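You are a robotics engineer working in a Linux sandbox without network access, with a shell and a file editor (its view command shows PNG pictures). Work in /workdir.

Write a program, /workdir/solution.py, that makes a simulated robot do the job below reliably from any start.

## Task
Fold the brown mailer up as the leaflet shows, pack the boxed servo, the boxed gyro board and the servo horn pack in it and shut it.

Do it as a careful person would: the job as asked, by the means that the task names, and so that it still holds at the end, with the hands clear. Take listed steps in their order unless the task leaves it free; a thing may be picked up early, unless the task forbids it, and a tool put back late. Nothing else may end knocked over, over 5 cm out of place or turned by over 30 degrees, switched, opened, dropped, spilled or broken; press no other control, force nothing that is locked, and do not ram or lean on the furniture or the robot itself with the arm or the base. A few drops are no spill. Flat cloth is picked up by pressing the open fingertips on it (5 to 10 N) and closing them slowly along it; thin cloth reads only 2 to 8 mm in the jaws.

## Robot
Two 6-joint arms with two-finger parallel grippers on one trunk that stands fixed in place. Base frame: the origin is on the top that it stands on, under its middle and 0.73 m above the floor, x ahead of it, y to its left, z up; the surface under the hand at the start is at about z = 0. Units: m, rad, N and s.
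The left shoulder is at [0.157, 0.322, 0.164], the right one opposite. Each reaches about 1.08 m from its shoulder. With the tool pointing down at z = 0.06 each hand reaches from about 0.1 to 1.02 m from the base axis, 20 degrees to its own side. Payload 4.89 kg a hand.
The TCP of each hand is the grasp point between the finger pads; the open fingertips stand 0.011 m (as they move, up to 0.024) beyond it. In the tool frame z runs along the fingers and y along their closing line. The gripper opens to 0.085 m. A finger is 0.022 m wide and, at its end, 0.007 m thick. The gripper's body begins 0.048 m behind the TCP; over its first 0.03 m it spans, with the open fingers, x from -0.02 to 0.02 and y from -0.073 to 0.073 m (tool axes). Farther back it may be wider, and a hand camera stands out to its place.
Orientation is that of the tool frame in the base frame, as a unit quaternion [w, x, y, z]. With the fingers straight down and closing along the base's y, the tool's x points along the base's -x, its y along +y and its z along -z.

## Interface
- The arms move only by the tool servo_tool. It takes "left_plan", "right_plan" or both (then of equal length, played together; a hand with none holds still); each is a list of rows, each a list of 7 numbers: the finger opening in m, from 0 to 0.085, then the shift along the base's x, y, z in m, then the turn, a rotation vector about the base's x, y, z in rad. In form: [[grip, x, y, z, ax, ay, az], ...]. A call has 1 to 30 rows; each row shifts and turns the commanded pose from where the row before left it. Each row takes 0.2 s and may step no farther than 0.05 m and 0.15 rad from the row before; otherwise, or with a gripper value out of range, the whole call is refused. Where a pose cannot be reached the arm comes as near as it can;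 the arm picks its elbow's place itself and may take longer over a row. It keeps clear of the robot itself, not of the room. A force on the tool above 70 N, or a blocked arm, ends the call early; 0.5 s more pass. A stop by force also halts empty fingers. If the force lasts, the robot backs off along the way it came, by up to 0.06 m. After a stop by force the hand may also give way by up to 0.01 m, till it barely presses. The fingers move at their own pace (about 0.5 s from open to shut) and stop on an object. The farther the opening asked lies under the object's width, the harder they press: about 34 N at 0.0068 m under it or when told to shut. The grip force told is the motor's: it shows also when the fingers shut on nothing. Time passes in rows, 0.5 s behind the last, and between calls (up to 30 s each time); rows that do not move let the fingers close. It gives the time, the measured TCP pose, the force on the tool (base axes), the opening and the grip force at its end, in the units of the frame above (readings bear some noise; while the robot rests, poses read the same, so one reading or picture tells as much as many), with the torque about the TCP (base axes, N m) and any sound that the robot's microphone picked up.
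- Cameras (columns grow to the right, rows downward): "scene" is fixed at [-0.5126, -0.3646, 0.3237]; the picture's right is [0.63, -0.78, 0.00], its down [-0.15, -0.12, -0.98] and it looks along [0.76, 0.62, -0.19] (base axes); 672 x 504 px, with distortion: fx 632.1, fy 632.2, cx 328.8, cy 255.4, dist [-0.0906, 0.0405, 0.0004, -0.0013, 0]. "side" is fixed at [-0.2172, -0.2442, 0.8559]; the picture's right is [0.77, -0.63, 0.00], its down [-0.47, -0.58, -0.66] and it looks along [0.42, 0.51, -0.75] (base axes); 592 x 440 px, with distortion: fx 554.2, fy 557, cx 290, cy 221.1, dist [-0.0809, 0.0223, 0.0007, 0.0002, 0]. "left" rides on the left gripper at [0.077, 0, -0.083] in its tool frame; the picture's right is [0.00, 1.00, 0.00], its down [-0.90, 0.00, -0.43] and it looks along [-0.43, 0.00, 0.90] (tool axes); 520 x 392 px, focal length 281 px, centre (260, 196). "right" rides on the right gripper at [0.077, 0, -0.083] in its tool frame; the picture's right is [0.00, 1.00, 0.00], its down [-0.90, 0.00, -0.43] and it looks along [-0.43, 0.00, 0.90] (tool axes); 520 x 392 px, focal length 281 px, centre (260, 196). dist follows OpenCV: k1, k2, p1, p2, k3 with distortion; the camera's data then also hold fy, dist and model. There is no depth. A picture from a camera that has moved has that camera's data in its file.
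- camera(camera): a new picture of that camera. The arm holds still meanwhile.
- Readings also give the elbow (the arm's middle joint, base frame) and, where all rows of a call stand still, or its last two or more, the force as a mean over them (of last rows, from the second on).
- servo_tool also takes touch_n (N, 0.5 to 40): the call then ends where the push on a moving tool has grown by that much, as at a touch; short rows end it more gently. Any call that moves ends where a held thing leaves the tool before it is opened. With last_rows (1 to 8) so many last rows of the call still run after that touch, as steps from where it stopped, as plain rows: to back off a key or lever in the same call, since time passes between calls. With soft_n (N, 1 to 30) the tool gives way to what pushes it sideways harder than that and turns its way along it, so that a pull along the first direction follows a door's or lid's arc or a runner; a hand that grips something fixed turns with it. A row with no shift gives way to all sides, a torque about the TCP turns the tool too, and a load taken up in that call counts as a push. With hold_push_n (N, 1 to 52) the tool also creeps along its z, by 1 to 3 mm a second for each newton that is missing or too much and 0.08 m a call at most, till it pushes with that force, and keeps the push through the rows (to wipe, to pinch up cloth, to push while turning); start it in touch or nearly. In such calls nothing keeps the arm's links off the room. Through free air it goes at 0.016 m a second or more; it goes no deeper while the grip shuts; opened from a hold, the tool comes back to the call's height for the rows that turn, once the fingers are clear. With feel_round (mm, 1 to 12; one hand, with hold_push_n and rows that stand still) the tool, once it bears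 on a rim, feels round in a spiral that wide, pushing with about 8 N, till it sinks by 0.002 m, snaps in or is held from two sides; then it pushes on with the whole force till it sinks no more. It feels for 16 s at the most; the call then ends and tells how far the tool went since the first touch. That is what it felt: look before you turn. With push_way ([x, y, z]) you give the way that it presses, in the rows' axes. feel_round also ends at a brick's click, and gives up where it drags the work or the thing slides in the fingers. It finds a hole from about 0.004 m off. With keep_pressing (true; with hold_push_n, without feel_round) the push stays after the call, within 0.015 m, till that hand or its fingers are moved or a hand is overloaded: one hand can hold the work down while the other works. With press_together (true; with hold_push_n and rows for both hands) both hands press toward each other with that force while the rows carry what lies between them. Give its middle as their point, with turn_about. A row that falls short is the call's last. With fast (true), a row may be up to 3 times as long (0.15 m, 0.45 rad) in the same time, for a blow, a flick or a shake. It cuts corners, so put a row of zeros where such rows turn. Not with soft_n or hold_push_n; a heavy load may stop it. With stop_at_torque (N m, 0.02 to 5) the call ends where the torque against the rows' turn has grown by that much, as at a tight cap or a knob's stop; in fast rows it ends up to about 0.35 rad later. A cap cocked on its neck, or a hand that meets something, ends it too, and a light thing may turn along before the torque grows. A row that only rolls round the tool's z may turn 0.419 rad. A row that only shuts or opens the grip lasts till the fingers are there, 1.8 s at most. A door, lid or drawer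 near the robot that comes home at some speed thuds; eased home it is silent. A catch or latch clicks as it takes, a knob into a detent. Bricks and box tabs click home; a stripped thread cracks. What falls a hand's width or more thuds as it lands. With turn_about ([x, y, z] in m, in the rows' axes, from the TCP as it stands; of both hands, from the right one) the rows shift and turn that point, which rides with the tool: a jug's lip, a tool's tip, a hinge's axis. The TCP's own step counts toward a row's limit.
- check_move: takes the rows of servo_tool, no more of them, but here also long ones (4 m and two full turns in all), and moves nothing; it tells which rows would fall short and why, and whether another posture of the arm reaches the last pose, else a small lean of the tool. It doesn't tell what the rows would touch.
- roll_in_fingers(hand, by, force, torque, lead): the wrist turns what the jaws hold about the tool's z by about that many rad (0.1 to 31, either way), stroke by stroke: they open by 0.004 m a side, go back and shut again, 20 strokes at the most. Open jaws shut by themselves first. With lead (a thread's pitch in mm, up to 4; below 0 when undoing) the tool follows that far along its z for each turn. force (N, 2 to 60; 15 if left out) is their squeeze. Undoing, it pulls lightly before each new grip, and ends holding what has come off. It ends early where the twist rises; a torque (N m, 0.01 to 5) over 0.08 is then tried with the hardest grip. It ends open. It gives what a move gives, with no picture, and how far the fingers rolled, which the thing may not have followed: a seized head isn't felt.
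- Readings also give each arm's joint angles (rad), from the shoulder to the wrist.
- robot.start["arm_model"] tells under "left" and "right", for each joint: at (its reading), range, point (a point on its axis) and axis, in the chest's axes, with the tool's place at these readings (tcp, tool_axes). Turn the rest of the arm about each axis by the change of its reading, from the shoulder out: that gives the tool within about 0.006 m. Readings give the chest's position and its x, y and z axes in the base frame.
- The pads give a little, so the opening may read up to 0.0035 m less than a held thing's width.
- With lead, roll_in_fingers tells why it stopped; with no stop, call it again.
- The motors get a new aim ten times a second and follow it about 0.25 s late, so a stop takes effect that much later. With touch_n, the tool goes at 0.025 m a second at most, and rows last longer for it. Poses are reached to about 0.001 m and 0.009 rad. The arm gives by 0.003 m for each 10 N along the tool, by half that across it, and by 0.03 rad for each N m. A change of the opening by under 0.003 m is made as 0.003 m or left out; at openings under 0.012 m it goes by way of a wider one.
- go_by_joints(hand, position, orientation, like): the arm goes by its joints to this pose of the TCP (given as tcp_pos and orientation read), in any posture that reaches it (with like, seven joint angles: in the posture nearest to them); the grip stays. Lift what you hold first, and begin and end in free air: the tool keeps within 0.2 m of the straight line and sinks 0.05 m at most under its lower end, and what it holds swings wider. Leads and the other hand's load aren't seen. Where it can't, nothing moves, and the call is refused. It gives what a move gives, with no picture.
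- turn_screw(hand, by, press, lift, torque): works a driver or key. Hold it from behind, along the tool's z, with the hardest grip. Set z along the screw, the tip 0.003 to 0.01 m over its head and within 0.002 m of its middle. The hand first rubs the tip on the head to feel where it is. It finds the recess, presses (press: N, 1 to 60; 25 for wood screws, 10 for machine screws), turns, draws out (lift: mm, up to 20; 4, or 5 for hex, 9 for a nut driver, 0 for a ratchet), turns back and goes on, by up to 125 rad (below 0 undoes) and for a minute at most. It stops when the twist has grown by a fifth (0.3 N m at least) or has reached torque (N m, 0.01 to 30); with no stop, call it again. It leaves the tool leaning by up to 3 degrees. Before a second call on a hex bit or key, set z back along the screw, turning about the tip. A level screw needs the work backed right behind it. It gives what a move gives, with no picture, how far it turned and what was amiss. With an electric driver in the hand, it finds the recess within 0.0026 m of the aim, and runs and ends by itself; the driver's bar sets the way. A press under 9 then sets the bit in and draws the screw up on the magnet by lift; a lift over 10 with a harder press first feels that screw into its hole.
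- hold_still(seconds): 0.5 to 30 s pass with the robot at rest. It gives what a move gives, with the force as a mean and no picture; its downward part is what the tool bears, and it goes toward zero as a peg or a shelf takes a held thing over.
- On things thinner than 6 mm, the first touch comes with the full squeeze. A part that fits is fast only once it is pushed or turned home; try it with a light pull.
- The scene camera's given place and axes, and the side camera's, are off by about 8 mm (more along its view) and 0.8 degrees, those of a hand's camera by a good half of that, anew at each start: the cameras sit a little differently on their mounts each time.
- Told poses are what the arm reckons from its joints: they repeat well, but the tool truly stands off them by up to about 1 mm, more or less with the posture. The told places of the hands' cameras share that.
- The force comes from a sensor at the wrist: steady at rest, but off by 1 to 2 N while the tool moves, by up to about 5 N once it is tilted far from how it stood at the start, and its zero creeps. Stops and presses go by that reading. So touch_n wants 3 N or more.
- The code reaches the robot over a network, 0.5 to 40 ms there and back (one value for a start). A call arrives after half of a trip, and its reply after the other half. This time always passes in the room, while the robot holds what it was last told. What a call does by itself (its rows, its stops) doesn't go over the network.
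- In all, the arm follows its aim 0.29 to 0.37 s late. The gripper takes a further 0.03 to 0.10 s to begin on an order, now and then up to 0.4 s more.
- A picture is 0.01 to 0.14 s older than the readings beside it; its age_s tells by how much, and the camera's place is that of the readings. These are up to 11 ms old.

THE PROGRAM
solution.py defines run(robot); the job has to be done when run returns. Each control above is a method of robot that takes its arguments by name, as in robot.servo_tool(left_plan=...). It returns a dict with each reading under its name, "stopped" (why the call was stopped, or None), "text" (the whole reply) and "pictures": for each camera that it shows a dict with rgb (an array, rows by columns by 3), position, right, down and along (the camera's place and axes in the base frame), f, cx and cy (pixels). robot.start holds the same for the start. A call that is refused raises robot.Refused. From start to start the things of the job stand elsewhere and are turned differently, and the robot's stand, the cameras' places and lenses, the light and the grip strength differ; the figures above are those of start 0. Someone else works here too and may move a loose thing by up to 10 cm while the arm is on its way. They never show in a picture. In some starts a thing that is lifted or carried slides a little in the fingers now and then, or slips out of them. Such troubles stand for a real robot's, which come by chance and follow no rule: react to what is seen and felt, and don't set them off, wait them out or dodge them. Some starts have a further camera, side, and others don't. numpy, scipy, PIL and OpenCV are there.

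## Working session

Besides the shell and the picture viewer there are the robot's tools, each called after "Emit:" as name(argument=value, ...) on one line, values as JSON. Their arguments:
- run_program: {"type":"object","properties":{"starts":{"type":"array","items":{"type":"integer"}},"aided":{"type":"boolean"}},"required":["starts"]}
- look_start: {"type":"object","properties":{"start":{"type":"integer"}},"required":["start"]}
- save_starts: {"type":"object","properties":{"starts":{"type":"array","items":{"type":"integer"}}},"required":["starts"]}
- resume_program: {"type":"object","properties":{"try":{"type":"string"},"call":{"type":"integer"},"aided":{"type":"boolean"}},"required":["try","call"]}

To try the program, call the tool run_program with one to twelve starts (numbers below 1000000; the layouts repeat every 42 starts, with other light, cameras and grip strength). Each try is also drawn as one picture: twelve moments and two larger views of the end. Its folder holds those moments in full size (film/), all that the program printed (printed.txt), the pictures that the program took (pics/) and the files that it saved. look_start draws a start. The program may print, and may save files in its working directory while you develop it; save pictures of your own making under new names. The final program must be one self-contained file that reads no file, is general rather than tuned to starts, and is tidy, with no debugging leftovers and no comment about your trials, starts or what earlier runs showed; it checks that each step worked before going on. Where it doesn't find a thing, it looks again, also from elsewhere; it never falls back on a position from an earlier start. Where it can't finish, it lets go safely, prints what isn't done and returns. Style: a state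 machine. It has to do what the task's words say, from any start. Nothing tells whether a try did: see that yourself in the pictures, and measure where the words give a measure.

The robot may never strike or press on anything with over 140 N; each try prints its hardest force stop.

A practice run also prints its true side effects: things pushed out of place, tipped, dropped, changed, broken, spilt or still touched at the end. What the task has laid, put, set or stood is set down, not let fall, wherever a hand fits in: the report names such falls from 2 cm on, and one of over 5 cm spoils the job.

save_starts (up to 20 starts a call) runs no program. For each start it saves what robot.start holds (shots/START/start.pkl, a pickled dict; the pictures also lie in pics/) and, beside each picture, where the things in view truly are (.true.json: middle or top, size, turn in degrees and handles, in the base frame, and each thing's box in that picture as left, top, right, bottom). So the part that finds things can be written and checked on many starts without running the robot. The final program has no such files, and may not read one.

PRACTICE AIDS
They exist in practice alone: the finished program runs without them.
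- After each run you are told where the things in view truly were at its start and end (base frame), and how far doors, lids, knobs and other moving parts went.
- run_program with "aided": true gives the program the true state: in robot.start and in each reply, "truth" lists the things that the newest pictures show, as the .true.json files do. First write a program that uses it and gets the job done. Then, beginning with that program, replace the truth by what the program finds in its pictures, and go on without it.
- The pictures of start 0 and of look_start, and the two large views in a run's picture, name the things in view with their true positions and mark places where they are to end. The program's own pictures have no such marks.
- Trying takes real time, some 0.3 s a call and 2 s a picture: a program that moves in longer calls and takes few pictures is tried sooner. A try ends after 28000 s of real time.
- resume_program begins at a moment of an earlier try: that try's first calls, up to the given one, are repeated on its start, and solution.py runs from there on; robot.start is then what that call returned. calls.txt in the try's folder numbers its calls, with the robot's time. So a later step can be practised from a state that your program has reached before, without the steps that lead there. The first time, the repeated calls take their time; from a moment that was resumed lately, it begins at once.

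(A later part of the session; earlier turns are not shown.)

```bash
cd /workdir; cat parts/p9_work.py
```

```text
# ---------------------------------------------------------------- working

SKIMMING = 0.001


class Worker:
    """Carries strokes out, moves the mailer and the parts about, and keeps the scene up to date."""

    def __init__(self, robot):
        self.arms = Arms(robot)
        self.eyes = Eyes(self.arms)
        self.scene = None
        self.holder, self.hold = None, None
        self.carrier, self.load = None, None
        self.free_front = 0.0
        self.lost = {}
        self.wanted = ()
        self.trails = {hand: [] for hand in HANDS}
        self.rests = {hand: 0 for hand in HANDS}
        self.just_found = False

    # moving

    def cloud(self):
        return self.scene.cloud() if self.scene else UNSEEN

    def travel(self, hand, pose):
        self.trails[hand] = []
        margins = (0.035, self.scene.inset) if hand == self.carrier else ()
        for _ in range(3):
            arrived = self.arms.travel(hand, pose, self.arms.surroundings(hand, self.cloud(), *margins))
            self.check_load()
            if arrived:
                return
        raise Trouble(f"the {hand} hand did not get to its place")

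    def rest(self, hand):
        pose = skeleton(hand, RESTS[self.rests[hand]])[0]
        if self.arms.miss(hand, pose) > 0.01:
            self.travel(hand, pose)

    def retire(self, hand):
        """Takes a hand to its waiting posture; where the other one bars the way, that one draws back first."""
        try:
            self.rest(hand)
        except NoWay:
            self.rests[other(hand)] = 0
            self.rest(other(hand))
            self.rest(hand)

    def make_way(self, fit):
        self.rests[other(fit.hand)] = fit.rest

    def go(self, hand, pose, opening=None):
        """Takes a hand to a pose, with the other one out of the way unless it holds the mailer."""
        if self.holder != other(hand):
            self.retire(other(hand))
        if opening is not None:
            self.arms.grip[hand] = opening
        self.travel(hand, pose)

    def through(self, hand, keys, step, **options):
        """Goes through (pose, opening) keys; card that slips off the fingers on the way is no reason to stop."""
        self.trails[hand] += keys
        for _ in range(8):
            poses, openings = zip(*keys)
            if self.arms.follow(hand, poses, step, None if hand == self.carrier else openings, **options):
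                return
            self.check_load()
            if "left the tool" not in self.arms.reading["stopped"]:
                break
            reached = np.argmin([self.arms.miss(hand, pose) + abs(self.arms.opening(hand) - opening) for pose, opening in keys])
            keys = keys[min(reached + 1, len(keys) - 1):]
        misses = [self.arms.miss(hand, pose) for pose, _ in self.trails[hand]]
        del self.trails[hand][max(1, int(np.argmin(misses))):]
        raise Trouble(f"the {hand} hand was stopped")

    def play(self, hand, keys, step=0.02, frame=None, shift=0.0, **options):
        placed = [((frame or self.scene.mailer).place(pose), opening) for pose, opening, _ in keys]
        self.through(hand, [((place + shift, axes), opening) for (place, axes), opening in placed], step, **options)

    def feel_down(self, hand, depth, force=4):
        if self.arms.shift(hand, -depth * UP, 0.002, touch_n=force):
            raise Trouble(f"the {hand} hand felt nothing under it")

    def approach(self, hand, stroke, shift=0.0):
        """Comes to the start of a stroke on the mailer, with a last glance at it on the way."""
        pose, opening, _ = stroke.parts["come"][0]
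        self.go(hand, self.scene.mailer.place(pose), opening)
        self.glance(hand)
        self.play(hand, stroke.parts["come"], shift=shift)

    def leave(self, hand, stroke):
        self.play(hand, stroke.parts["leave"], 0.025)
        self.trails[hand] = []

    def back_out(self):
        """Puts down what is carried, and takes both hands out of the mailer the way they went in."""
        if self.carrier:
            self.put_aside()
        for hand in sorted(HANDS, key=lambda name: name == self.holder):
            if hand == self.holder:
                self.release()
            elif self.trails[hand]:
                poses, openings = zip(*self.trails[hand][::-1])
                self.trails[hand], self.arms.aim[hand] = [], self.arms.pose(hand)
                self.arms.follow(hand, poses, 0.012, openings)

    # looking

    def view(self, points, distance, slants, hands=HANDS, least=0.75):
        """A picture of the points from the best free place, or None; a hand that hides too many of them lets go."""
        if self.holder:
            neighbours = {other(self.holder): self.arms.body(self.holder)}
            share, hand, pose = self.eyes.best_view(neighbours, points, distance, slants, self.cloud())
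            if share < least:
                self.release()
        if not self.holder:
            neighbours = {hand: RESTING[other(hand)][self.rests[other(hand)]] for hand in hands}
            share, hand, pose = self.eyes.best_view(neighbours, points, distance, slants, self.cloud())
        if hand is None:
            return None
        self.go(hand, pose)
        return self.eyes.take(hand)

    def view_twice(self, hand, points, distance, slants):
        """A list of one pair of pictures taken a little apart, or an empty one."""
        first = self.view(points, distance, slants, (hand,))
        if not first:
            return []
        (place, axes), space = self.arms.aim[hand], self.arms.surroundings(hand, self.cloud())
        beside = [(place + 0.05 * heading(angle * DEG), axes) for angle in (135, 45, 225, 315)]
        self.arms.follow(hand, [max(beside, key=lambda pose: min(0.0, space.room(solve_joints(hand, pose))))] * 2, 0.03)
        return [(first, self.eyes.take(hand))]

    def survey(self, slants):
        """Finds the table, what stands on it, the flat mailer and the parts."""
        for hand in HANDS:
            self.arms.shift(hand, max(0.0, CLEAR_HEIGHT - self.arms.aim[hand][0][2]) * UP, 0.045)
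        pairs, behind = [], []
        for hand in HANDS[::-1]:
            behind += self.view_twice(hand, BEHIND_SHOULDERS[hand], 0.42, FROM_AROUND)
            for spot in SURVEY[hand]:
                pairs += self.view_twice(hand, np.array([*spot, 0.0]) + 0.28 * PATCH, SURVEY_HEIGHT, slants)
        pictures = [picture for pair in pairs for picture in pair]
        self.eyes.settle_colours(pictures)
        blank = self.eyes.find_blank(pictures)
        if blank is None:
            raise Trouble("the mailer is not in sight")
        standing = np.vstack([standing_points(*pair) for pair in pairs + behind])
        table = Scene(table_bounds(pictures[::2], blank), FAR_AWAY, blank)
        parts = {name: part for name in PARTS for part in [best_part(pictures, name, table)] if part}
        known = cKDTree(np.vstack([blank.cloud()] + [part.cloud() for part in parts.values()])[:, :2])
        standing = standing[(standing[:, 2] > 0.07) | (known.query(standing[:, :2])[0] > 0.015)]
        self.scene = Scene((table.low, table.high), obstacle_cloud(standing), blank)
        self.scene.parts = parts

    def glance(self, hand):
        """Makes sure, by a picture from where the hand is, that nobody has moved the mailer."""
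        if not self.holder and not self.just_found:
            found = fit_mailer([self.eyes.take(hand)], self.scene.mailer, self.eyes.mounts, (14, 8, 4))
            if found.count > 40 and (found.agreement < 0.25 or found.mailer.apart(self.scene.mailer) > 0.008):
                raise Trouble("the mailer is not where it was")

    def look(self, expected=None, doubtful=()):
        """Measures the mailer's place and the folds that should have come to the expected angles; gives the pictures."""
        belief = self.scene.mailer = self.scene.mailer.bent(expected or {})
        views = [FROM_ABOVE, *(from_aside(belief, *bearings) for bearings in ((45, 135), (225, 315), (0,), (180,)))]
        pictures = []
        for count, slants in enumerate(views, 1):
            pictures += filter(None, [self.view(belief.cloud()[::8], 0.42, slants, least=0.5 if pictures else 0.75)])
            if pictures and count in ((1, 3) if is_flat(belief.folds) and not doubtful else (3, 5)):
                mailer = self.eyes.measure(pictures, belief, doubtful or list(expected or ()))
                if mailer:
                    self.scene.mailer = mailer
                    return pictures
        raise Trouble("the mailer does not look as it should")

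    def find_part(self, name):
        """Looks for a part where it was last, and then all over the table."""
        last = self.scene.parts.pop(name, self.lost.pop(name, None))
        spots = [(last.centre[:2], 0.4)] if last else []
        spots += [(spot, 0.5) for hand in HANDS for spot in SURVEY[hand]]
        for slants in (FROM_ABOVE, FROM_AROUND):
            for spot, distance in spots:
                picture = self.view(np.array([*spot, 0.0]) + 0.4 * distance * PATCH, distance, slants)
                part = picture and best_part([picture], name, self.scene, last)
                if part:
                    self.scene.parts[name] = part
                    return part
        raise Trouble(f"the {name} is not in sight")

    # holding and moving the mailer

    def take_hold(self, hand, hold):
        if (hand, hold.spot) == (self.holder, self.hold and self.hold.spot):
            return
        self.release()
        mailer = self.scene.mailer
        if "press" in hold.notes:
            self.approach(hand, hold)
            self.arms.shift(hand, -0.02 * UP, 0.004, touch_n=5)
            self.arms.stand(hand, 6, hold_push_n=hold.notes["press"], keep_pressing=True, push_way=[0, 0, -1])
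            held = self.arms.force(hand)[2] > 0.5 * hold.notes["press"]
        else:
            self.free_front = mailer.folds["front"]
            self.approach(hand, hold, -0.049 * np.cos(self.free_front * DEG) * mailer.axes[:, 1])
            self.play(hand, hold.parts["hold"] * 3, 0.006)
            held = 0.0012 < self.arms.opening(hand) < 0.006
            self.scene.mailer = mailer.bent({"front": 90.0})
        self.holder, self.hold = hand, hold
        if not held:
            raise Trouble("the mailer is not held")

    def release(self):
        if self.holder:
            hand, keys = self.holder, self.hold.parts["come"]
            if "press" not in self.hold.notes and "front" in loose_folds(self.scene.mailer.folds):
                self.scene.mailer = self.scene.mailer.bent({"front": self.free_front})
            self.holder, self.hold = None, None
            self.arms.set_grip(hand, keys[0][1], 3)
            self.play(hand, keys[::-1], 0.03)
            self.trails[hand] = []

    def prepare(self, operation, *later):
        """A fit for an operation, with the mailer moved to where there is one and the parts out of the way."""
        scene, fit, self.wanted = self.scene, None, (operation, *later)
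        if self.holder:
            kept = [hold for hold in operation.holds if hold.spot == self.hold.spot]
            fit = kept and scene.fit(scene.mailer, Operation(operation.strokes, kept, (other(self.holder),)), 0.003)
        fit = fit or scene.fit(scene.mailer, operation)
        if not fit:
            self.carry(self.wanted)
            fit = scene.fit(scene.mailer, operation, -0.004)
            if not fit:
                raise NoWay("the arms have no room")
        self.clear_away(footprint(scene.mailer, fit, operation.card))
        if fit.hold:
            self.take_hold(other(fit.hand), fit.hold)
        else:
            self.release()
        self.make_way(fit)
        return fit

    def carry(self, operations, elsewhere=False):
        """Slides the mailer, held by its front wall, to the nearest place that suits the operations."""
        self.release()
        scene = self.scene
        jammed = [part for part in scene.parts.values() if not scene.fit_grasp(part, any_grasps(part.name))]
        plan = scene.beset_by(jammed).plan_move(operations, jammed, 0.07 * elsewhere)
        if plan is None:
            raise NoWay("there is no place with room for the arms")
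        fit, places = plan
        low = card_dots(scene.mailer.folds)
        self.clear_away(np.vstack([place.world(low[low[:, 2] < 30]) for place in places]), jammed)
        self.make_way(fit)
        self.take_hold(fit.hand, fit.stroke)
        grip = fit.stroke.parts["hold"][0][0]
        arrived = self.arms.follow(fit.hand, [place.place(grip) for place in places], 0.014)
        stand = min(places, key=lambda place: self.arms.miss(fit.hand, place.place(grip)))
        scene.mailer = Mailer(stand.centre, stand.yaw, scene.mailer.folds)
        if not arrived or not self.arms.squeezes(fit.hand):
            raise Trouble("the mailer did not come along")
        self.release()

    def push_blank(self, fit):
        hand, stroke = fit.hand, fit.stroke
        self.make_way(fit)
        self.approach(hand, stroke)
        self.feel_down(hand, 0.016)
        keys = stroke.parts["push"]
        table = self.arms.pose(hand)[0][2] - keys[0][0][0][2]
        self.arms.shift(hand, SKIMMING * UP)
        self.play(hand, keys, 0.01, shift=(table + SKIMMING) * UP)
        self.leave(hand, stroke)

    # handling the parts

    def clear_away(self, busy, spared=()):
        """Parks the parts that lie in the way."""
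        tree = cKDTree(busy[:, :2])
        for name, part in list(self.scene.parts.items()):
            if part not in spared and tree.query(part.cloud()[:, :2])[0].min() < 0.025:
                self.park(name, busy)

    def park(self, name, busy=FAR_AWAY):
        self.release()
        plan = self.scene.plan_parking(self.scene.parts[name], busy)
        if plan is None:
            raise NoWay(f"the {name} cannot be moved")
        grasp, *parking = plan
        self.pick(name, grasp)
        self.set_on_table(*parking)

    def pick(self, name, grasp):
        hand, keys, span = grasp.hand, grasp.stroke.parts["come"], grasp.stroke.notes["span"]
        expected = self.scene.parts[name]
        self.make_way(grasp)
        self.go(hand, expected.place(keys[0][0]), keys[0][1])
        part = best_part([self.eyes.take(hand)], name, self.scene, expected)
        if part is None or np.linalg.norm(part.centre - expected.centre) > 0.02:
            self.find_part(name)
            raise Trouble(f"the {name} has been moved")
        self.scene.parts[name] = part
        if not self.scene.fit_grasp(part, [grasp.stroke], (hand,)):
            raise Trouble(f"the {name} lies out of this grasp's reach")
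        self.play(hand, keys, frame=part)
        self.arms.set_grip(hand, span - 0.004, 4)
        if not self.arms.squeezes(hand) or not -0.005 < self.arms.opening(hand) - span < 0.009:
            self.lose(name, part)
            raise Trouble(f"the {name} is not in the fingers")
        self.carrier, self.load = hand, (name, grasp.stroke)
        del self.scene.parts[name]
        self.play(hand, keys[::-1], frame=part)
        self.check_load()

    def lose(self, name, near):
        """Notes that a part has to be looked for, and where first."""
        self.scene.parts.pop(name, None)
        self.lost[name] = near

    def check_load(self):
        """Notes where a part has slipped out of the fingers."""
        hand = self.carrier
        if hand and not self.arms.squeezes(hand):
            name = self.load[0]
            self.carrier, self.load, self.trails[hand] = None, None, self.trails[hand][:1]
            self.lose(name, Part(name, self.arms.tip(hand), 0.0))
            raise Trouble(f"the {name} has slipped out")

    def set_down(self, frame, keys, opening):
        """Lowers the carried part along the keys till it bears, and lets go of it."""
        hand = self.carrier
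        self.play(hand, keys, frame=frame)
        self.arms.shift(hand, -0.022 * UP, 0.002, touch_n=3)
        self.check_load()
        self.carrier, self.load = None, None
        self.arms.set_grip(hand, opening, 3)

    def set_on_table(self, place, fit):
        hand, (name, stroke) = self.carrier, self.load
        first, _, (last, opening, folds) = keys = stroke.parts["come"]
        self.make_way(fit)
        self.go(hand, place.place(first[0]))
        self.set_down(place, [first, ((last[0] + 0.012 * UP, last[1]), opening, folds)], opening)
        self.scene.parts[name] = place
        self.play(hand, keys[-2::-1], frame=place)
        self.trails[hand] = []

    def put_aside(self):
        """Sets the carried part down on the nearest free place of the table."""
        hand, (name, stroke) = self.carrier, self.load
        self.through(hand, self.trails[hand][:1] or [(self.arms.pose(hand), 0.0)], 0.012)
        parking = self.scene.free_place(Part(name, self.arms.tip(hand), 0.0), hand, stroke, FAR_AWAY)
        if parking is None:
            raise Trouble(f"there is no free place for the {name}")
        self.set_on_table(*parking)
```

```bash
cd /workdir; cat parts/p1_geometry.py
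```

```text
"""Fold a mailer, pack three boxed parts in it and shut it, with two arms.

Lengths are in metres in the base frame. Places on the mailer are in millimetres in its own
frame: X to its right, Y toward the lid, Z up, from the middle of its base.
"""
import heapq
import itertools
from collections import Counter, namedtuple
from functools import cached_property, lru_cache

import cv2
import numpy as np
from scipy.linalg import block_diag
from scipy.optimize import least_squares
from scipy.spatial import cKDTree
from scipy.spatial.distance import cdist
from scipy.spatial.transform import Rotation

MM = 0.001
DEG = np.pi / 180
UP = np.array([0.0, 0.0, 1.0])
HANDS = ("left", "right")
FAR_AWAY = np.array([[9.0, 9.0, 9.0]])


class Trouble(Exception):
    """A step did not work."""


class NoWay(Trouble):
    """No plan was found for a step."""


class Knock(Trouble):
    """A travelling arm met something."""


# ---------------------------------------------------------------- geometry

def unit(v):
    v = np.asarray(v, float)
    return v / np.linalg.norm(v)


def turn(rotvec):
    return cv2.Rodrigues(np.asarray(rotvec, float))[0]


def turn_between(first, second):
    return Rotation.from_matrix(second @ first.T).as_rotvec()


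def wrap(angle):
    return (angle + np.pi) % (2 * np.pi) - np.pi


def heading(angle):
    return np.array([np.cos(angle), np.sin(angle), 0.0])


def other(hand):
    return "left" if hand == "right" else "right"


def tool_axes(camera_side, lean=0.0, toward=0.0):
    """Fingers down with the camera toward one heading, then the wrist leant toward another."""
    x = heading(camera_side)
    upright = np.column_stack([x, np.cross(-UP, x), -UP])
    return turn(lean * heading(toward + np.pi / 2)) @ upright


def dots(a, b, step):
    count = max(2, int(np.ceil(np.linalg.norm(np.subtract(b, a)) / step)) + 1)
    return np.linspace(a, b, count)


def lifted(flat, height):
    return np.column_stack([flat, np.full(len(flat), height)])


def thinned(points, step):
    return np.unique(np.round(points / step), axis=0) * step


class Placed:
    """A thing that lies on the table, with a frame of its own."""

    def __init__(self, centre, yaw):
        self.centre = np.array([centre[0], centre[1], 0.0])
        self.yaw = float(yaw)

    @cached_property
    def axes(self):
        return turn(self.yaw * UP)

    def world(self, points):
        return self.centre + np.asarray(points, float) @ self.axes.T * MM

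    def local(self, points):
        return (np.asarray(points, float) - self.centre) @ self.axes / MM

    def place(self, pose):
        """A pose of its own frame, in the base frame."""
        return self.centre + self.axes @ pose[0], self.axes @ pose[1]

    def apart(self, another):
        """How far it lies from another place, with a turn counted as the way of a point 17 cm out."""
        return np.hypot(np.linalg.norm(self.centre - another.centre), 0.17 * wrap(self.yaw - another.yaw))


def fill_outline(outline, step):
    """Points along the rim of a polygon and on a grid within it."""
    outline = np.asarray(outline, np.float32)
    rim = [dots(a, b, step)[:-1] for a, b in zip(outline, np.roll(outline, -1, 0))]
    low, high = outline.min(0), outline.max(0)
    grid = [(x, y) for x in np.arange(low[0], high[0], step) for y in np.arange(low[1], high[1], step)
            if cv2.pointPolygonTest(outline, (float(x), float(y)), True) > step / 2]
    return np.vstack(rim + [np.reshape(grid, (-1, 2))])


# ---------------------------------------------------------------- the mailer

CARD = 3.0
WALL_Y = 56.5
EAR_X = 90.0
SIDE_X = 93.2
TOP_X = 156.3
INNER_X = 163.1
LID_Y = 119.6
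WING_X = 82.0
FLAP_Y = 229.1
FRONT_EDGE = -118.5
FLAP_EDGE = 285.0
SIDE_EDGE = 222.0


def mirrored(half):
    return half + [(-x, y) for x, y in reversed(half)]


def panel_table():
    """Each panel's parent, a point of its crease, the way it extends and its flat outline."""
    table = {
        "base": (None, (0, 0), (0, 0), mirrored([(SIDE_X, -WALL_Y), (SIDE_X, WALL_Y)])),
        "front": ("base", (0, -WALL_Y), (0, -1),
                  mirrored([(3, -109), (8, -112.5), (10, FRONT_EDGE), (EAR_X, FRONT_EDGE), (EAR_X, -WALL_Y)])),
        "back": ("base", (0, WALL_Y), (0, 1), mirrored([(EAR_X, WALL_Y), (EAR_X, LID_Y)])),
        "lid": ("back", (0, LID_Y), (0, 1), mirrored([(WING_X, LID_Y), (WING_X, FLAP_Y)])),
        "flap": ("lid", (0, FLAP_Y), (0, 1),
                 mirrored([(77, FLAP_Y), (77, 265), (75, 274), (68, 282), (57, FLAP_EDGE)])),
    }
    ear = [(EAR_X, 59), (137, 59), (140, 62), (140, 102), (117, 115), (EAR_X, 117)]
    wing = [(WING_X, 120.5), (100, 126), (113, 136), (125, 150), (135, 166), (135, 203), (WING_X, 222)]
    for side, s in (("left", -1), ("right", 1)):
        for name, parent, crease, outline in (
                ("front ear", "front", EAR_X, [(x, -y) for x, y in ear]),
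                ("back ear", "back", EAR_X, ear),
                ("wing", "lid", WING_X, wing),
                ("outer", "base", SIDE_X, [(SIDE_X, -57.5), (TOP_X, -57.5), (TOP_X, 57.5), (SIDE_X, 57.5)]),
                ("top", side + " outer", TOP_X, [(TOP_X, -53.5), (INNER_X, -53.5), (INNER_X, 53.5), (TOP_X, 53.5)]),
                ("inner", side + " top", INNER_X, [(INNER_X, -53.5), (SIDE_EDGE, -51), (SIDE_EDGE, 51), (INNER_X, 53.5)])):
            table[f"{side} {name}"] = (parent, (s * crease, 0), (s, 0), [(s * x, y) for x, y in outline])
    return table


PANELS = panel_table()
PANEL_DOTS = {name: fill_outline(panel[3], 10.0) for name, panel in PANELS.items()}
SIDES = {"left": -1, "right": 1}


def side_panels(side):
    return tuple(f"{side} {name}" for name in ("outer", "top", "inner"))


def boxed_in(side):
    """The folds that stand square once this side wall is locked."""
    return "front", "back", f"{side} front ear", f"{side} back ear", *side_panels(side)


def is_rolled(folds, side):
    return min(folds[name] for name in side_panels(side)) > 75


def is_flat(folds):
    return max(folds.values()) < 5


def loose_folds(folds):
    """The folds that may have changed unnoticed."""
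    fixed = [name for side in SIDES if is_rolled(folds, side) for name in boxed_in(side)]
    return ["front"] if is_flat(folds) else [name for name in PANELS if name not in fixed]


def panel_frames(folds):
    """For fold angles in degrees, the turn and shift that take each panel from flat to its place."""
    frames = {}
    for name, (parent, crease, way, _) in PANELS.items():
        if parent is None:
            frames[name] = (np.eye(3), np.zeros(3))
            continue
        pivot = np.array([*crease, CARD / 2])
        fold = turn(np.array([way[1], -way[0], 0.0]) * folds.get(name, 0.0) * DEG)
        axes, shift = frames[parent]
        frames[name] = (axes @ fold, axes @ (pivot - fold @ pivot) + shift)
    return frames


def on_panel(folds, name, flat_point):
    axes, shift = panel_frames(folds)[name]
    return axes @ np.asarray(flat_point, float) + shift


def card_dots(folds, without=()):
    """Points all over the folded panels, in the mailer's frame."""
    frames = panel_frames(folds)
    return np.vstack([lifted(flat, CARD / 2) @ frames[name][0].T + frames[name][1]
                      for name, flat in PANEL_DOTS.items() if name not in without])


class Mailer(Placed):
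    """Where the mailer lies and how far each crease is folded."""

    def __init__(self, centre, yaw, folds=None):
        super().__init__(centre, yaw)
        self.folds = {name: 0.0 for name in PANELS} | dict(folds or {})

    def bent(self, folds):
        return Mailer(self.centre, self.yaw, self.folds | folds)

    def cloud(self):
        return self.world(card_dots(self.folds))


# ---------------------------------------------------------------- the boxed parts

# Each part's size in mm, and its range of hues in degrees (warm is 0, green 90).
PARTS = {
    "servo horn pack": ((50, 36, 17), (33, 66)),
    "boxed gyro board": ((54, 38, 17), (70, 135)),
    "boxed servo": ((58, 42, 20), (150, 220)),
}
BOX_CORNERS = np.array([(x, y, z) for x in np.linspace(-0.5, 0.5, 5) for y in np.linspace(-0.5, 0.5, 4) for z in (0.0, 1.0)])


class Part(Placed):
    """A boxed part that lies with its length along its own X."""

    def __init__(self, name, centre, yaw):
        super().__init__(centre, yaw)
        self.name = name

    def cloud(self):
        return self.world(BOX_CORNERS * PARTS[self.name][0])
```

```bash
cd /workdir; cat parts/p2_arms.py; cat exp/aid.py; cat exp/bs.py
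```

```text
# ---------------------------------------------------------------- the arms' build

SHOULDER = np.array([0.06, -0.42, 0.164])
MIRROR = np.diag([1.0, -1.0, 1.0])
UPPER_ARM, FOREARM, WRIST_SIDE, WRIST_LINK, TOOL_LENGTH = 0.425, 0.392, 0.134, 0.1, 0.242
JOINT_LOW = np.array([-2.9, -1.55, 0.2, -1.05, 0.3, -2.98])
JOINT_HIGH = np.array([2.9, 1.85, 2.8, 4.65, 2.84, 2.98])
CAMERA_PLACE = np.array([0.077, 0.0, -0.083])
CAMERA_AXES = np.column_stack([[0, 1, 0], unit([-0.9026, 0, -0.4305]), unit([-0.4305, 0, 0.9026])])
WIDE_OPEN = 0.085


def foot_of(hand):
    return SHOULDER * [1, -1 if hand == "left" else 1, 0]


def tip_length(opening):
    """How far the fingertips stand beyond the TCP."""
    return np.sqrt(0.0575 ** 2 - (opening / 2 - 0.0057) ** 2) - 0.033


def tip_pose(tip, axes, opening=0.0):
    """The TCP pose that puts the middle between the fingertips at tip."""
    return np.asarray(tip) - axes[:, 2] * tip_length(opening), axes


def solve_joints(hand, pose):
    """Joint angles for a TCP pose with the elbow up, or None."""
    place, axes = pose
    if hand == "left":
        place, axes = MIRROR @ place, MIRROR @ axes @ MIRROR
    z = axes[:, 2]
    wrist = place - TOOL_LENGTH * z - SHOULDER
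    reach = np.hypot(wrist[0], wrist[1])
    if reach < WRIST_SIDE + 0.03:
        return None
    pan = wrap(np.arctan2(wrist[1], wrist[0]) - np.arcsin(WRIST_SIDE / reach))
    ahead, aside = heading(pan), heading(pan + np.pi / 2)
    bend = np.arccos(np.clip(z @ aside, -0.999, 0.999))
    link = np.cross(z, aside) / np.sin(bend)
    end = wrist - WRIST_LINK * link
    out, high = end @ ahead, end[2]
    cosine = (out ** 2 + high ** 2 - UPPER_ARM ** 2 - FOREARM ** 2) / (2 * UPPER_ARM * FOREARM)
    if abs(cosine) > 1:
        return None
    elbow = np.arccos(cosine)
    lift = np.arctan2(out, high) - np.arctan2(FOREARM * np.sin(elbow), UPPER_ARM + FOREARM * cosine)
    pitch = (lift + elbow - np.arctan2(-link[2], link @ ahead) + 1.335) % (2 * np.pi) - 1.335
    roll = np.arctan2(np.cross(axes[:, 0], link) @ z, -link @ axes[:, 0])
    joints = np.array([pan, lift, elbow, pitch, bend, roll])
    return joints if np.all((joints > JOINT_LOW) & (joints < JOINT_HIGH)) else None


def skeleton(hand, joints):
    """The TCP pose, and the rows shoulder, sideways axis, elbow, forearm's end, wrist centre."""
    pan, lift, elbow, pitch, bend, roll = joints
    ahead, aside = heading(pan), heading(pan + np.pi / 2)

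    def raised(angle):
        return np.sin(angle) * ahead + np.cos(angle) * UP

    middle = SHOULDER + UPPER_ARM * raised(lift)
    end = middle + FOREARM * raised(lift + elbow)
    link = raised(lift + elbow - pitch + np.pi / 2)
    across = raised(lift + elbow - pitch + np.pi)
    wrist = end + WRIST_SIDE * aside + WRIST_LINK * link
    z = np.cos(bend) * aside + np.sin(bend) * across
    normal = np.sin(bend) * aside - np.cos(bend) * across
    x = -np.cos(roll) * link + np.sin(roll) * normal
    y = np.sin(roll) * link + np.cos(roll) * normal
    place, axes = wrist + TOOL_LENGTH * z, np.column_stack([x, y, z])
    bones = np.array([SHOULDER, aside, middle, end, wrist])
    if hand == "left":
        return (MIRROR @ place, MIRROR @ axes @ MIRROR), bones @ MIRROR
    return (place, axes), bones


def balls(a, b, radius, step):
    centres = dots(a, b, step)
    return np.column_stack([centres, np.full(len(centres), radius)])


@lru_cache(maxsize=None)
def hand_balls(opening_mm):
    """The gripper and its camera as balls (x, y, z, radius) in the tool frame."""
    half, tip = opening_mm * MM / 2, tip_length(opening_mm * MM)
    swing = 0.699 - np.arcsin((half - 0.0057) / 0.0575)
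    crank = (0.0306 + 0.0317 * np.cos(swing - 0.119), -0.0835 + 0.0317 * np.sin(swing - 0.119))
    knuckle = (half + 0.0255, tip - 0.051)
    parts = [balls((0, 0, -0.138), (0, 0, -0.102), 0.0385, 0.018),
             balls((0.083, -0.011, -0.093), (0.083, 0.011, -0.093), 0.018, 0.011),
             balls((0.05, 0, -0.1), (0.05, 0, -0.12), 0.018, 0.02)]
    parts += [balls((-0.042, y, -0.09), (-0.042, y, -0.11), 0.015, 0.02) for y in (-0.01, 0.01)]
    for x, a, b, radius in (
            (0.007, (half + 0.0035, tip - 0.004), (half + 0.0035, tip - 0.036), 0.004),
            (0.006, (half + 0.006, tip - 0.036), knuckle, 0.007),
            (0.006, knuckle, crank, 0.007),
            (0.006, crank, (0.0306, -0.0835), 0.008),
            (0.012, (0.0132, -0.0775), (half + 0.0065, tip - 0.0445), 0.0075)):
        parts += [balls((u * x, v * a[0], a[1]), (u * x, v * b[0], b[1]), radius, 0.011)
                  for u in (-1, 1) for v in (-1, 1)]
    return np.vstack(parts)


def place_hand(pose, opening):
    shape = hand_balls(round(opening / MM))
    return np.column_stack([pose[0] + shape[:, :3] @ pose[1].T, shape[:, 3]])


def spread(a, b, radius, count):
    share = np.linspace(0, 1, count)[:, None]
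    return np.hstack([a + share * (b - a), np.full((count, 1), radius)])


class Body:
    """One arm in one posture, as groups of balls."""

    def __init__(self, hand, joints, opening):
        pose, (shoulder, aside, middle, end, wrist) = skeleton(hand, joints)
        z = pose[1][:, 2]
        self.joints, self.place = joints, pose[0]
        self.outreach = np.cross(wrist - shoulder, aside)[2] * (1 if hand == "right" else -1)
        swinging = np.vstack([spread(shoulder + 0.038 * aside, shoulder + 0.158 * aside, 0.061, 5),
                              spread(shoulder + 0.138 * aside, middle + 0.138 * aside, 0.052, 14)])
        self.upper = np.vstack([spread(shoulder - 0.1 * UP, shoulder + 0.02 * UP, 0.061, 5), swinging])
        self.fore = np.vstack([spread(middle + 0.027 * aside, middle + 0.147 * aside, 0.056, 5),
                               spread(middle + 0.007 * aside, end + 0.007 * aside, 0.041, 14)])
        self.wrist = np.vstack([spread(end - 0.013 * aside, end + WRIST_SIDE * aside, 0.041, 7),
                                spread(end + WRIST_SIDE * aside, wrist, 0.041, 5),
                                spread(wrist - 0.02 * z, wrist + 0.1 * z, 0.041, 6)])
        self.hand = place_hand(pose, opening)
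        self.links = np.vstack([self.fore, self.wrist])
        self.moving = np.vstack([self.links, self.hand])
        self.arm = np.vstack([self.upper, self.links])
        self.whole = np.vstack([self.arm, self.hand])
        self.swept = np.vstack([swinging, self.moving])

    def gaps(self):
        """The room to itself, the pole, the table and the walls, beyond the margins to keep."""
        flat, radii = self.whole[:, :2], self.whole[:, 3:]
        return {
            "joints": 0.15 * np.minimum(self.joints - JOINT_LOW, JOINT_HIGH - self.joints).min() - 0.01,
            "outreach": self.outreach - 0.11,
            "itself": min(gap(np.vstack([self.wrist, self.hand]), self.upper) - 0.04, gap(self.hand, self.fore) - 0.02),
            "pole": gap(self.moving, POLE) - 0.008,
            "table": (self.links[:, 2] - self.links[:, 3]).min() - 0.02,
            "room": min((flat - radii - ROOM_LOW).min(), (ROOM_HIGH - flat - radii).min()),
        }

    def gaps_to(self, near):
        return {
            "arm": min(gap(self.whole, near.upper) - 0.04, gap(self.upper, near.moving) - 0.04,
                       gap(self.moving, near.links) - 0.025, gap(self.links, near.hand) - 0.025),
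            "hand": gap(self.hand, near.hand) - 0.008,
        }


def gap(a, b):
    return (cdist(a[:, :3], b[:, :3]) - a[:, 3:] - b[:, 3]).min()


def clearance(tree, shape):
    """The room between balls and a tree of points."""
    return min(1.0, (tree.query(shape[:, :3], distance_upper_bound=0.15)[0] - shape[:, 3]).min())


POLE = np.vstack([balls((0, 0, 0.01), (0, 0, 0.065), 0.056, 0.02), balls((0, 0, 0.1), (-0.167, 0, 0.8), 0.028, 0.02)])
ROOM_LOW, ROOM_HIGH = np.array([-0.24, -0.92]), np.array([0.665, 0.8])


# Postures in which an arm waits: facing ahead, inward or outward.
RESTS = np.array([(pan, lift, elbow, lift + elbow, np.pi / 2, 0.0)
                  for pan, lift, elbow in ((-0.1, -0.3, 1.25), (1.25, -0.55, 1.42), (-1.0, -0.45, 1.33))])
RESTING = {hand: [Body(hand, joints, WIDE_OPEN) for joints in RESTS] for hand in HANDS}
SWINGING = np.vstack([Body(hand, RESTS[0] + [pan, 0.3, 0, 0, 0, 0], WIDE_OPEN).upper[5:13]
                      for hand in HANDS for pan in (0.0, 0.3, 0.6, 0.9, 1.2)])
JOINT_WEIGHT = np.array([0.7, 0.7, 0.55, 0.3, 0.28, 0.1])


class Surroundings:
    """Tells how much room a travelling arm has, beyond the margins that it should keep."""

    def __init__(self, hand, opening, neighbour, cloud, margin=0.02, inset=None):
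        self.hand, self.opening, self.neighbour, self.margin, self.inset = hand, opening, neighbour, margin, inset
        self.tree = cKDTree(cloud)

    def gaps(self, joints):
        body = Body(self.hand, joints, self.opening)
        return {**body.gaps(), **body.gaps_to(self.neighbour),
                "low": (body.hand[:, 2] - body.hand[:, 3]).min() - self.margin,
                "things": min(clearance(self.tree, body.moving) - self.margin, clearance(self.tree, body.swept) - 0.012),
                "over the table": self.inset(body.place) - 0.05 if self.inset else 1.0}

    def room(self, joints):
        return -1.0 if joints is None else min(self.gaps(joints).values())


def line(a, b, weights, step):
    return np.linspace(a, b, int(np.linalg.norm((b - a) * weights) / step) + 2)


def plan_path(gaps, start, goal, weights, low, high, rounds):
    """States that lead from start to goal with no gap shut (two trees grown together), or None."""
    rng = np.random.default_rng(1)
    at_goal = gaps(goal)
    allowed = {name: min(0.0, value - 0.001, at_goal[name] - 0.001) for name, value in gaps(start).items()}

    def clear(state):
        return all(value >= allowed.get(name, 0.0) for name, value in gaps(state).items())

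    def free(a, b):
        return all(clear(state) for state in rng.permutation(line(a, b, weights, 0.012)[1:]))

    def grow(tree, aim, far):
        distances = np.linalg.norm((np.array([node for node, _ in tree]) - aim) * weights, axis=1)
        nearest = int(np.argmin(distances))
        node = tree[nearest][0]
        new = node + min(1.0, far / max(distances[nearest], 1e-6)) * (aim - node)
        if not free(node, new):
            return None
        tree.append((new, nearest))
        return new

    def branch(tree):
        nodes, index = [], len(tree) - 1
        while index is not None:
            node, index = tree[index]
            nodes.append(node)
        return nodes

    if free(start, goal):
        return [start, goal]
    trees = [[(start, None)], [(goal, None)]]
    for count in range(rounds):
        new = grow(trees[count % 2], rng.uniform(low, high), 0.12)
        if new is not None and grow(trees[1 - count % 2], new, np.inf) is not None:
            path = branch(trees[0])[::-1] + branch(trees[1])[1:]
            break
    else:
        return None
    path = [path[0]] + [state for a, b in zip(path, path[1:]) for state in line(a, b, weights, 0.06)[1:]]
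    short = [start]
    while len(path) > 1:
        skip = next(k for k in range(len(path) - 1, 0, -1) if k == 1 or free(path[0], path[k]))
        path = path[skip:]
        short.append(path[0])
    return short


def plan_travel(space, start, goal):
    """TCP poses that take an arm from one posture to another through free space, or None."""
    if min(Body(space.hand, goal, space.opening).gaps_to(space.neighbour).values()) < -0.008:
        return None
    slack = np.array([0.4, 0.6, 0.6, 0.6, 0.5, 0.6])
    low = np.maximum(np.minimum(start, goal) - slack, JOINT_LOW)
    high = np.minimum(np.maximum(start, goal) + slack, JOINT_HIGH)
    path = plan_path(space.gaps, start, goal, JOINT_WEIGHT, low, high, 2000)
    return path and [skeleton(space.hand, joints)[0]
                     for a, b in zip(path, path[1:]) for joints in (*line(a, b, JOINT_WEIGHT, 0.035)[1:], b)]


# ---------------------------------------------------------------- driving the arms

class Arms:
    """Moves the hands and keeps the newest readings."""

    def __init__(self, robot):
        self.robot = robot
        self.reading = robot.start
        self.grip = {hand: WIDE_OPEN for hand in HANDS}
        self.aim = {hand: self.pose(hand) for hand in HANDS}
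        self.clicks = 0

    def keep(self, reading):
        self.reading = reading
        self.clicks += sum(row.count("click") for row in reading["text"].splitlines() if row.startswith("heard"))

    def pose(self, hand):
        w, x, y, z = self.reading[hand + "_orientation"]
        return np.array(self.reading[hand + "_tcp_pos"]), Rotation.from_quat([x, y, z, w]).as_matrix()

    def opening(self, hand):
        return float(np.clip(self.reading[hand + "_opening"], 0.0, WIDE_OPEN))

    def tip(self, hand):
        place, axes = self.pose(hand)
        return place + axes[:, 2] * tip_length(self.opening(hand))

    def force(self, hand):
        return np.array(self.reading[hand + "_wrist_force"])

    def squeezes(self, hand):
        return self.reading[hand + "_finger_force"] > 3

    def joints(self, hand):
        return np.delete(self.reading[hand + "_joint angles"], 2)

    def body(self, hand):
        return Body(hand, self.joints(hand), self.opening(hand))

    def play(self, hand, rows, **options):
        """Runs rows of (opening, shift, turn); tells whether they ran without a stop."""
        plan = [[float(opening), *map(float, shift), *map(float, rotvec)] for opening, shift, rotvec in rows]
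        for first in range(0, len(plan), 30):
            try:
                self.keep(self.robot.servo_tool(**{hand + "_plan": plan[first:first + 30]}, **options))
            except self.robot.Refused as refusal:
                self.aim[hand] = self.pose(hand)
                raise Trouble(f"a move was refused: {refusal}") from refusal
            if self.reading["stopped"] or options:
                self.aim[hand] = self.pose(hand)
            if self.reading["stopped"]:
                return False
        return True

    def follow(self, hand, poses, step=0.02, openings=None, **options):
        """Goes through the poses in straight rows of at most this step."""
        rows, (place, axes) = [], self.aim[hand]
        for index, pose in enumerate(poses):
            if openings is not None:
                self.grip[hand] = openings[index]
            shift, rotvec = pose[0] - place, turn_between(axes, pose[1])
            count = int(max(np.linalg.norm(shift) / step, np.linalg.norm(rotvec) / min(0.14, 12 * step))) + 1
            rows += [(self.grip[hand], shift / count, rotvec / count)] * count
            place, axes = self.aim[hand] = pose
        return self.play(hand, rows, **options)

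    def shift(self, hand, by, step=0.02, **options):
        place, axes = self.aim[hand]
        return self.follow(hand, [(place + by, axes)], step, **options)

    def stand(self, hand, rows=2, **options):
        return self.play(hand, [(self.grip[hand], np.zeros(3), np.zeros(3))] * rows, **options)

    def set_grip(self, hand, opening, rows=2):
        if abs(opening - self.grip[hand]) > 1e-4:
            self.grip[hand] = opening
            self.stand(hand, rows)

    def miss(self, hand, pose):
        place, axes = self.pose(hand)
        return np.linalg.norm(place - pose[0]) + 0.1 * np.linalg.norm(turn_between(axes, pose[1]))

    def wait(self, seconds):
        self.keep(self.robot.hold_still(seconds=float(seconds)))

    def surroundings(self, hand, cloud, *margins):
        return Surroundings(hand, max(self.opening(hand), self.grip[hand]), self.body(other(hand)), cloud, *margins)

    def travel(self, hand, pose, space):
        """Goes to a pose along a planned way through free space; tells whether it got there without a stop."""
        goal = solve_joints(hand, pose)
        poses = None if goal is None else plan_travel(space, self.joints(hand), goal)
        if poses is None:
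            raise NoWay(f"there is no free way for the {hand} hand")
        self.aim[hand] = self.pose(hand)
        if not self.follow(hand, poses, 0.048) and "left the tool" not in self.reading["stopped"]:
            passed = int(np.argmin([self.miss(hand, step) for step in poses]))
            self.follow(hand, [self.pose(hand), *poses[:passed][:-4:-1]])
            raise Knock(f"the {hand} arm met something on its way")
        return self.miss(hand, pose) < 0.006


# ---- development helpers
import pickle, os, time, traceback
np.set_printoptions(suppress=True, legacy='1.25')
RESUME, STOP, TROUBLES = None, None, 8
def truth_of(res):
    t = res.get('truth') or []; t = t['things'] if isinstance(t, dict) else t
    return {x['name'].replace('brown mailer ', ''): x for x in t}
def short(n): return n.replace('front wall','front').replace('back wall','back').replace('tuck flap','flap').replace('outer wall','outer').replace('inner wall','inner').replace('wall top','top').replace('lid wing','wing')
def abbr(n): return ''.join(w[0] for w in n.split()).upper() if ' ' in n else n
def notes(r): return [l[:110] for l in r['text'].split('\n') if l and not l.startswith(('t:', 'left_', 'right_', 'chest', 'left joints', 'right joints', 'stops so far'))]
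def ps(m): return f'({m.centre[0]:.3f},{m.centre[1]:.3f},{m.yaw/DEG%360:.1f})'
def true_mailer(t):
    f = {short(k): v['now'] for k, v in t.items() if 'now' in v and short(k) in PANELS}; pose = None
    for k in ('front wall', 'back wall'):
        if k in t:
            a = np.array(t[k]['axis']); yaw = np.arctan2(a[1], a[0]) + (np.pi if k == 'front wall' else 0)
            pose = (np.array(t[k]['pivot']) + turn(yaw * UP)[:, 1] * (0.0565 if k == 'front wall' else -0.0565), yaw)
    if 'brown mailer' in t: pose = (t['brown mailer']['centre'], t['brown mailer']['yaw'] * DEG)
    return pose, f
FITS = []; _measure = measure_mailer
def measure_mailer(*a):
    FITS.append(_measure(*a))
    if FITS[-1].agreement < GOOD_FIT: print(f'    poor fit {FITS[-1].agreement:.2f}/{FITS[-1].count} of {len(a[0])} pictures')
    return FITS[-1]
class Spy:
    def __init__(s, robot): s.robot = robot; s.start = robot.start; s.Refused = robot.Refused; s.last = None; s.n = 0; s.hp = ''
    def __getattr__(s, name):
        def call(**k):
            r = s.last = getattr(s.robot, name)(**k); s.n += 1
            hp = [l for l in r['text'].split('\n') if 'hardest' in l]
            if hp and hp[0].split('hardest', 1)[1] != s.hp: s.hp = hp[0].split('hardest', 1)[1]; print(f'    #{s.n} PRESS', s.hp[:150])
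            if name != 'camera' and ((r['stopped'] and 'touch_n' not in k) or 'heard' in r['text']): print(f'    #{s.n} t={r["t"]}', notes(r))
            return r
        return call
class DevJob(Job):
    def __init__(s, robot):
        s.spy = Spy(robot); Job.__init__(s, s.spy); s.tag = ''; s.t = {}; s.log = []; s.k = 0; take = s.eyes.take
        def logged(hand):
            p = take(hand); r = s.spy.last; t = truth_of(r); s.t.update(t); m = s.scene and s.scene.mailer
            d = {k: v for k, v in r['pictures'][hand].items() if k != 'rgb'}
            s.log.append(dict(hand=hand, data=d, png=cv2.imencode('.png', p.rgb)[1], joints={h: s.arms.joints(h) for h in HANDS}, opening={h: s.arms.opening(h) for h in HANDS},
                              truth=t, tag=s.tag, state=s.now, n=s.spy.n, belief=m and (m.centre, m.yaw, dict(m.folds)), mounts={h: s.eyes.mounts.errors.reshape(2, 6)[k] for k, h in enumerate(HANDS)}, greys=dict(s.eyes.greys)))
            return p
        s.eyes.take = logged; s.now = None; s.cpu = time.process_time()
    def flush(s):
        if s.log: pickle.dump(s.log, open(f'log_{s.k:03d}.pkl', 'wb')); s.log = []
    def next_state(s):
        s.flush(); s.k += 1; sc = s.scene
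        pickle.dump(dict(scene=sc and ((sc.low, sc.high), sc.obstacles, (sc.mailer.centre, sc.mailer.yaw, sc.mailer.folds), {n: (p.centre, p.yaw) for n, p in sc.parts.items()}),
                         free_front=s.free_front, packed=s.packed, righted=s.righted, pressed=s.pressed, upset=s.upset, rests=s.rests, mounts=(s.eyes.mounts.errors, s.eyes.mounts.sureness), greys=s.eyes.greys, grip=s.arms.grip, holder=s.holder,
                         hold=s.hold and (s.hold.folds, s.hold.touches, s.hold.notes, s.hold.parts)), open(f'state_{s.spy.n:04d}.pkl', 'wb'))
        s.now = Job.next_state(s)
        print(f'== #{s.spy.n} t={s.arms.reading["t"]:.0f} cpu={time.process_time() - s.cpu:.0f} {time.strftime("%H:%M:%S")}', end=' ')
        if STOP and s.now and (s.now[0] == STOP or (STOP == '*' and s.now[0] not in ('search', 'seek', 'recover'))): raise Trouble('dev stop')
        if s.tries['recover',] > TROUBLES: raise Trouble('dev stop: troubles')
        return s.now
    def resume(s, path):
        d = pickle.load(open(path, 'rb')); b, o, m, parts = d['scene']
        s.scene = Scene(b, o, Mailer(*m)); s.scene.parts = {n: Part(n, *v) for n, v in parts.items()}
        s.packed, s.eyes.greys, s.arms.grip, s.holder = (d[k] for k in ('packed', 'greys', 'grip', 'holder'))
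        s.free_front = d.get('free_front', 84.0)
        s.pressed, s.righted, s.upset, s.rests = d.get('pressed', False), d.get('righted', False), d.get('upset', False), d.get('rests', s.rests)
        s.eyes.mounts = Mounts(np.concatenate([d['mounts'][h] for h in HANDS])) if isinstance(d['mounts'], dict) else Mounts(*d['mounts'])
        if d['hold']: f, t, n, p = d['hold']; s.hold = Stroke(f, t, **n); s.hold.parts = p
    def compare(s, tag, folds=False):
        pose, f = true_mailer(s.t); m = s.scene.mailer
        if pose is None:
            if folds: print('   ', tag, ps(m), ' '.join(f'{abbr(k)}={v:.0f}' for k, v in m.folds.items() if abs(v) > 3 and abs(v - 90) > 3))
            return None
        e = Mailer(*pose, m.folds | f); d = e.local(m.centre); tilt = s.t.get('brown mailer', {}).get('tilt')
        if folds or e.apart(m) > 0.0025:
            print('   ', tag, ps(e), f'err {d[0]:.1f},{d[1]:.1f},{wrap(m.yaw - e.yaw) / DEG:.1f}', f'tilt {tilt}' if tilt else '',
                  ' '.join(f'{abbr(k)}={v:.0f}({m.folds[k]:.0f})' for k, v in sorted(f.items()) if abs(v - m.folds[k]) > 4 or (k == 'back' and v > 5)) if folds else '')
        return e
    def survey(s, slants):
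        s.tag = 'survey'; Job.survey(s, slants); s.compare('survey', True); sc = s.scene
        print('    table', np.round([*sc.low, *sc.high], 2), 'obstacles', len(sc.obstacles), np.round([*sc.obstacles[:-1].min(0, initial=9), *sc.obstacles[:-1].max(0, initial=-9)], 2),
              {n[-5:]: (round(np.linalg.norm(p.centre[:2] - s.t[n]['centre'][:2]) * 1000), round(wrap(2 * (p.yaw - s.t[n]['yaw'] * DEG)) / 2 / DEG)) for n, p in sc.parts.items() if n in s.t})
    def glance(s, hand):
        s.tag = 'glance'; s.t = {}
        try: Job.glance(s, hand)
        except Trouble: s.compare('glance', True); raise
        if s.t: s.compare('glance')
        s.tag = ''
    def look(s, *a, **k):
        s.tag = 'look'; s.t = {}; measure = s.eyes.measure
        try: return Job.look(s, *a, **k)
        finally: s.compare(f'look {FITS[-1].agreement:.2f}/{FITS[-1].count}' if FITS else 'look', True); s.tag = ''
    def prepare(s, op, *l):
        f = Job.prepare(s, op, *l); print(f'    fit {f.hand[0]}{op.strokes.index(f.stroke)} hold {[h.spot for h in op.holds].index(f.hold.spot) if f.hold else None} room {f.room * 1000:.0f} #{s.spy.n}'); return f
    def carry(s, *ops, **k):
        Job.carry(s, *ops, **k); print(f'    carried to {ps(s.scene.mailer)} #{s.spy.n}')
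    def park(s, name, busy=FAR_AWAY):
        s.tag = 'park'; Job.park(s, name, busy); print(f'    parked {name[-5:]} {ps(s.scene.parts[name])} #{s.spy.n}')
    def push_blank(s, fit):
        print('    push', fit.hand, np.round(fit.stroke.parts['push'][0][0][0][:2] * 1000), '->', np.round(fit.stroke.parts['push'][-1][0][0][:2] * 1000)); Job.push_blank(s, fit)
    def place_blank(s):
        look = s.look
        def told(**k): print('    predicted', ps(s.scene.mailer), 'station', ps(s.station)); look(**k)
        s.look = told
        try: Job.place_blank(s)
        finally: del s.look
def run(robot):
    import contextlib
    with open('out.txt', 'w', buffering=1) as f, contextlib.redirect_stdout(f): dev_run(robot)
    L = open('out.txt').read().split('\n'); print('\n'.join([l[:90] for l in L if l.startswith('  ') and not l.startswith('   ')][:8] + [l[:150] for l in L[-3:]]))
def dev_run(robot):
    job = DevJob(robot)
    if RESUME: job.resume(RESUME)
    try: job.run()
    except Exception: print(traceback.format_exc()[-900:])
    job.flush(); print('calls', job.spy.n, 't', job.arms.reading['t'], 'cpu', round(time.process_time() - job.cpu))
import sys,re,glob
for d in sorted(sum([glob.glob(f'/workdir/runs/{a}*') for a in sys.argv[1:]],[])):
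    f=d+'/out.txt' if glob.glob(d+'/out.txt') else d+'/printed.txt'; o=[]; st=None; fit=''; ck=''
    for l in open(f):
        m=re.match(r'== #\d+ t=(\d+) cpu=\S+ \S+ (.*)',l)
        if m: st=''.join(w[0] for w in m[2].replace('_',' ').split()); t=m[1]; ck=''
        if l.startswith('    fit'): fit=l.split()[1][1:]
        if 'click' in l: ck+='*'*l.count('click')
        m=re.search(r'look .*back=(\d+)',l)
        if m and st[:2] in('pb','fe','rb','rs','ls') and int(m[1])>72 and not (st[:2]=='pb' and len(st)>2):
            x=re.search(r'front=(\d+)',l); o.append(f"{st.replace('fe','')}{fit if st[:2] in ('pb','rb') or st[-1]=='b' else ''}:{m[1]}{ck}"+(f'f{x[1]}' if x else ''))
    print(d.split('/')[-1][:3]+'/'+d.split('start')[-1],' '.join(o))
```

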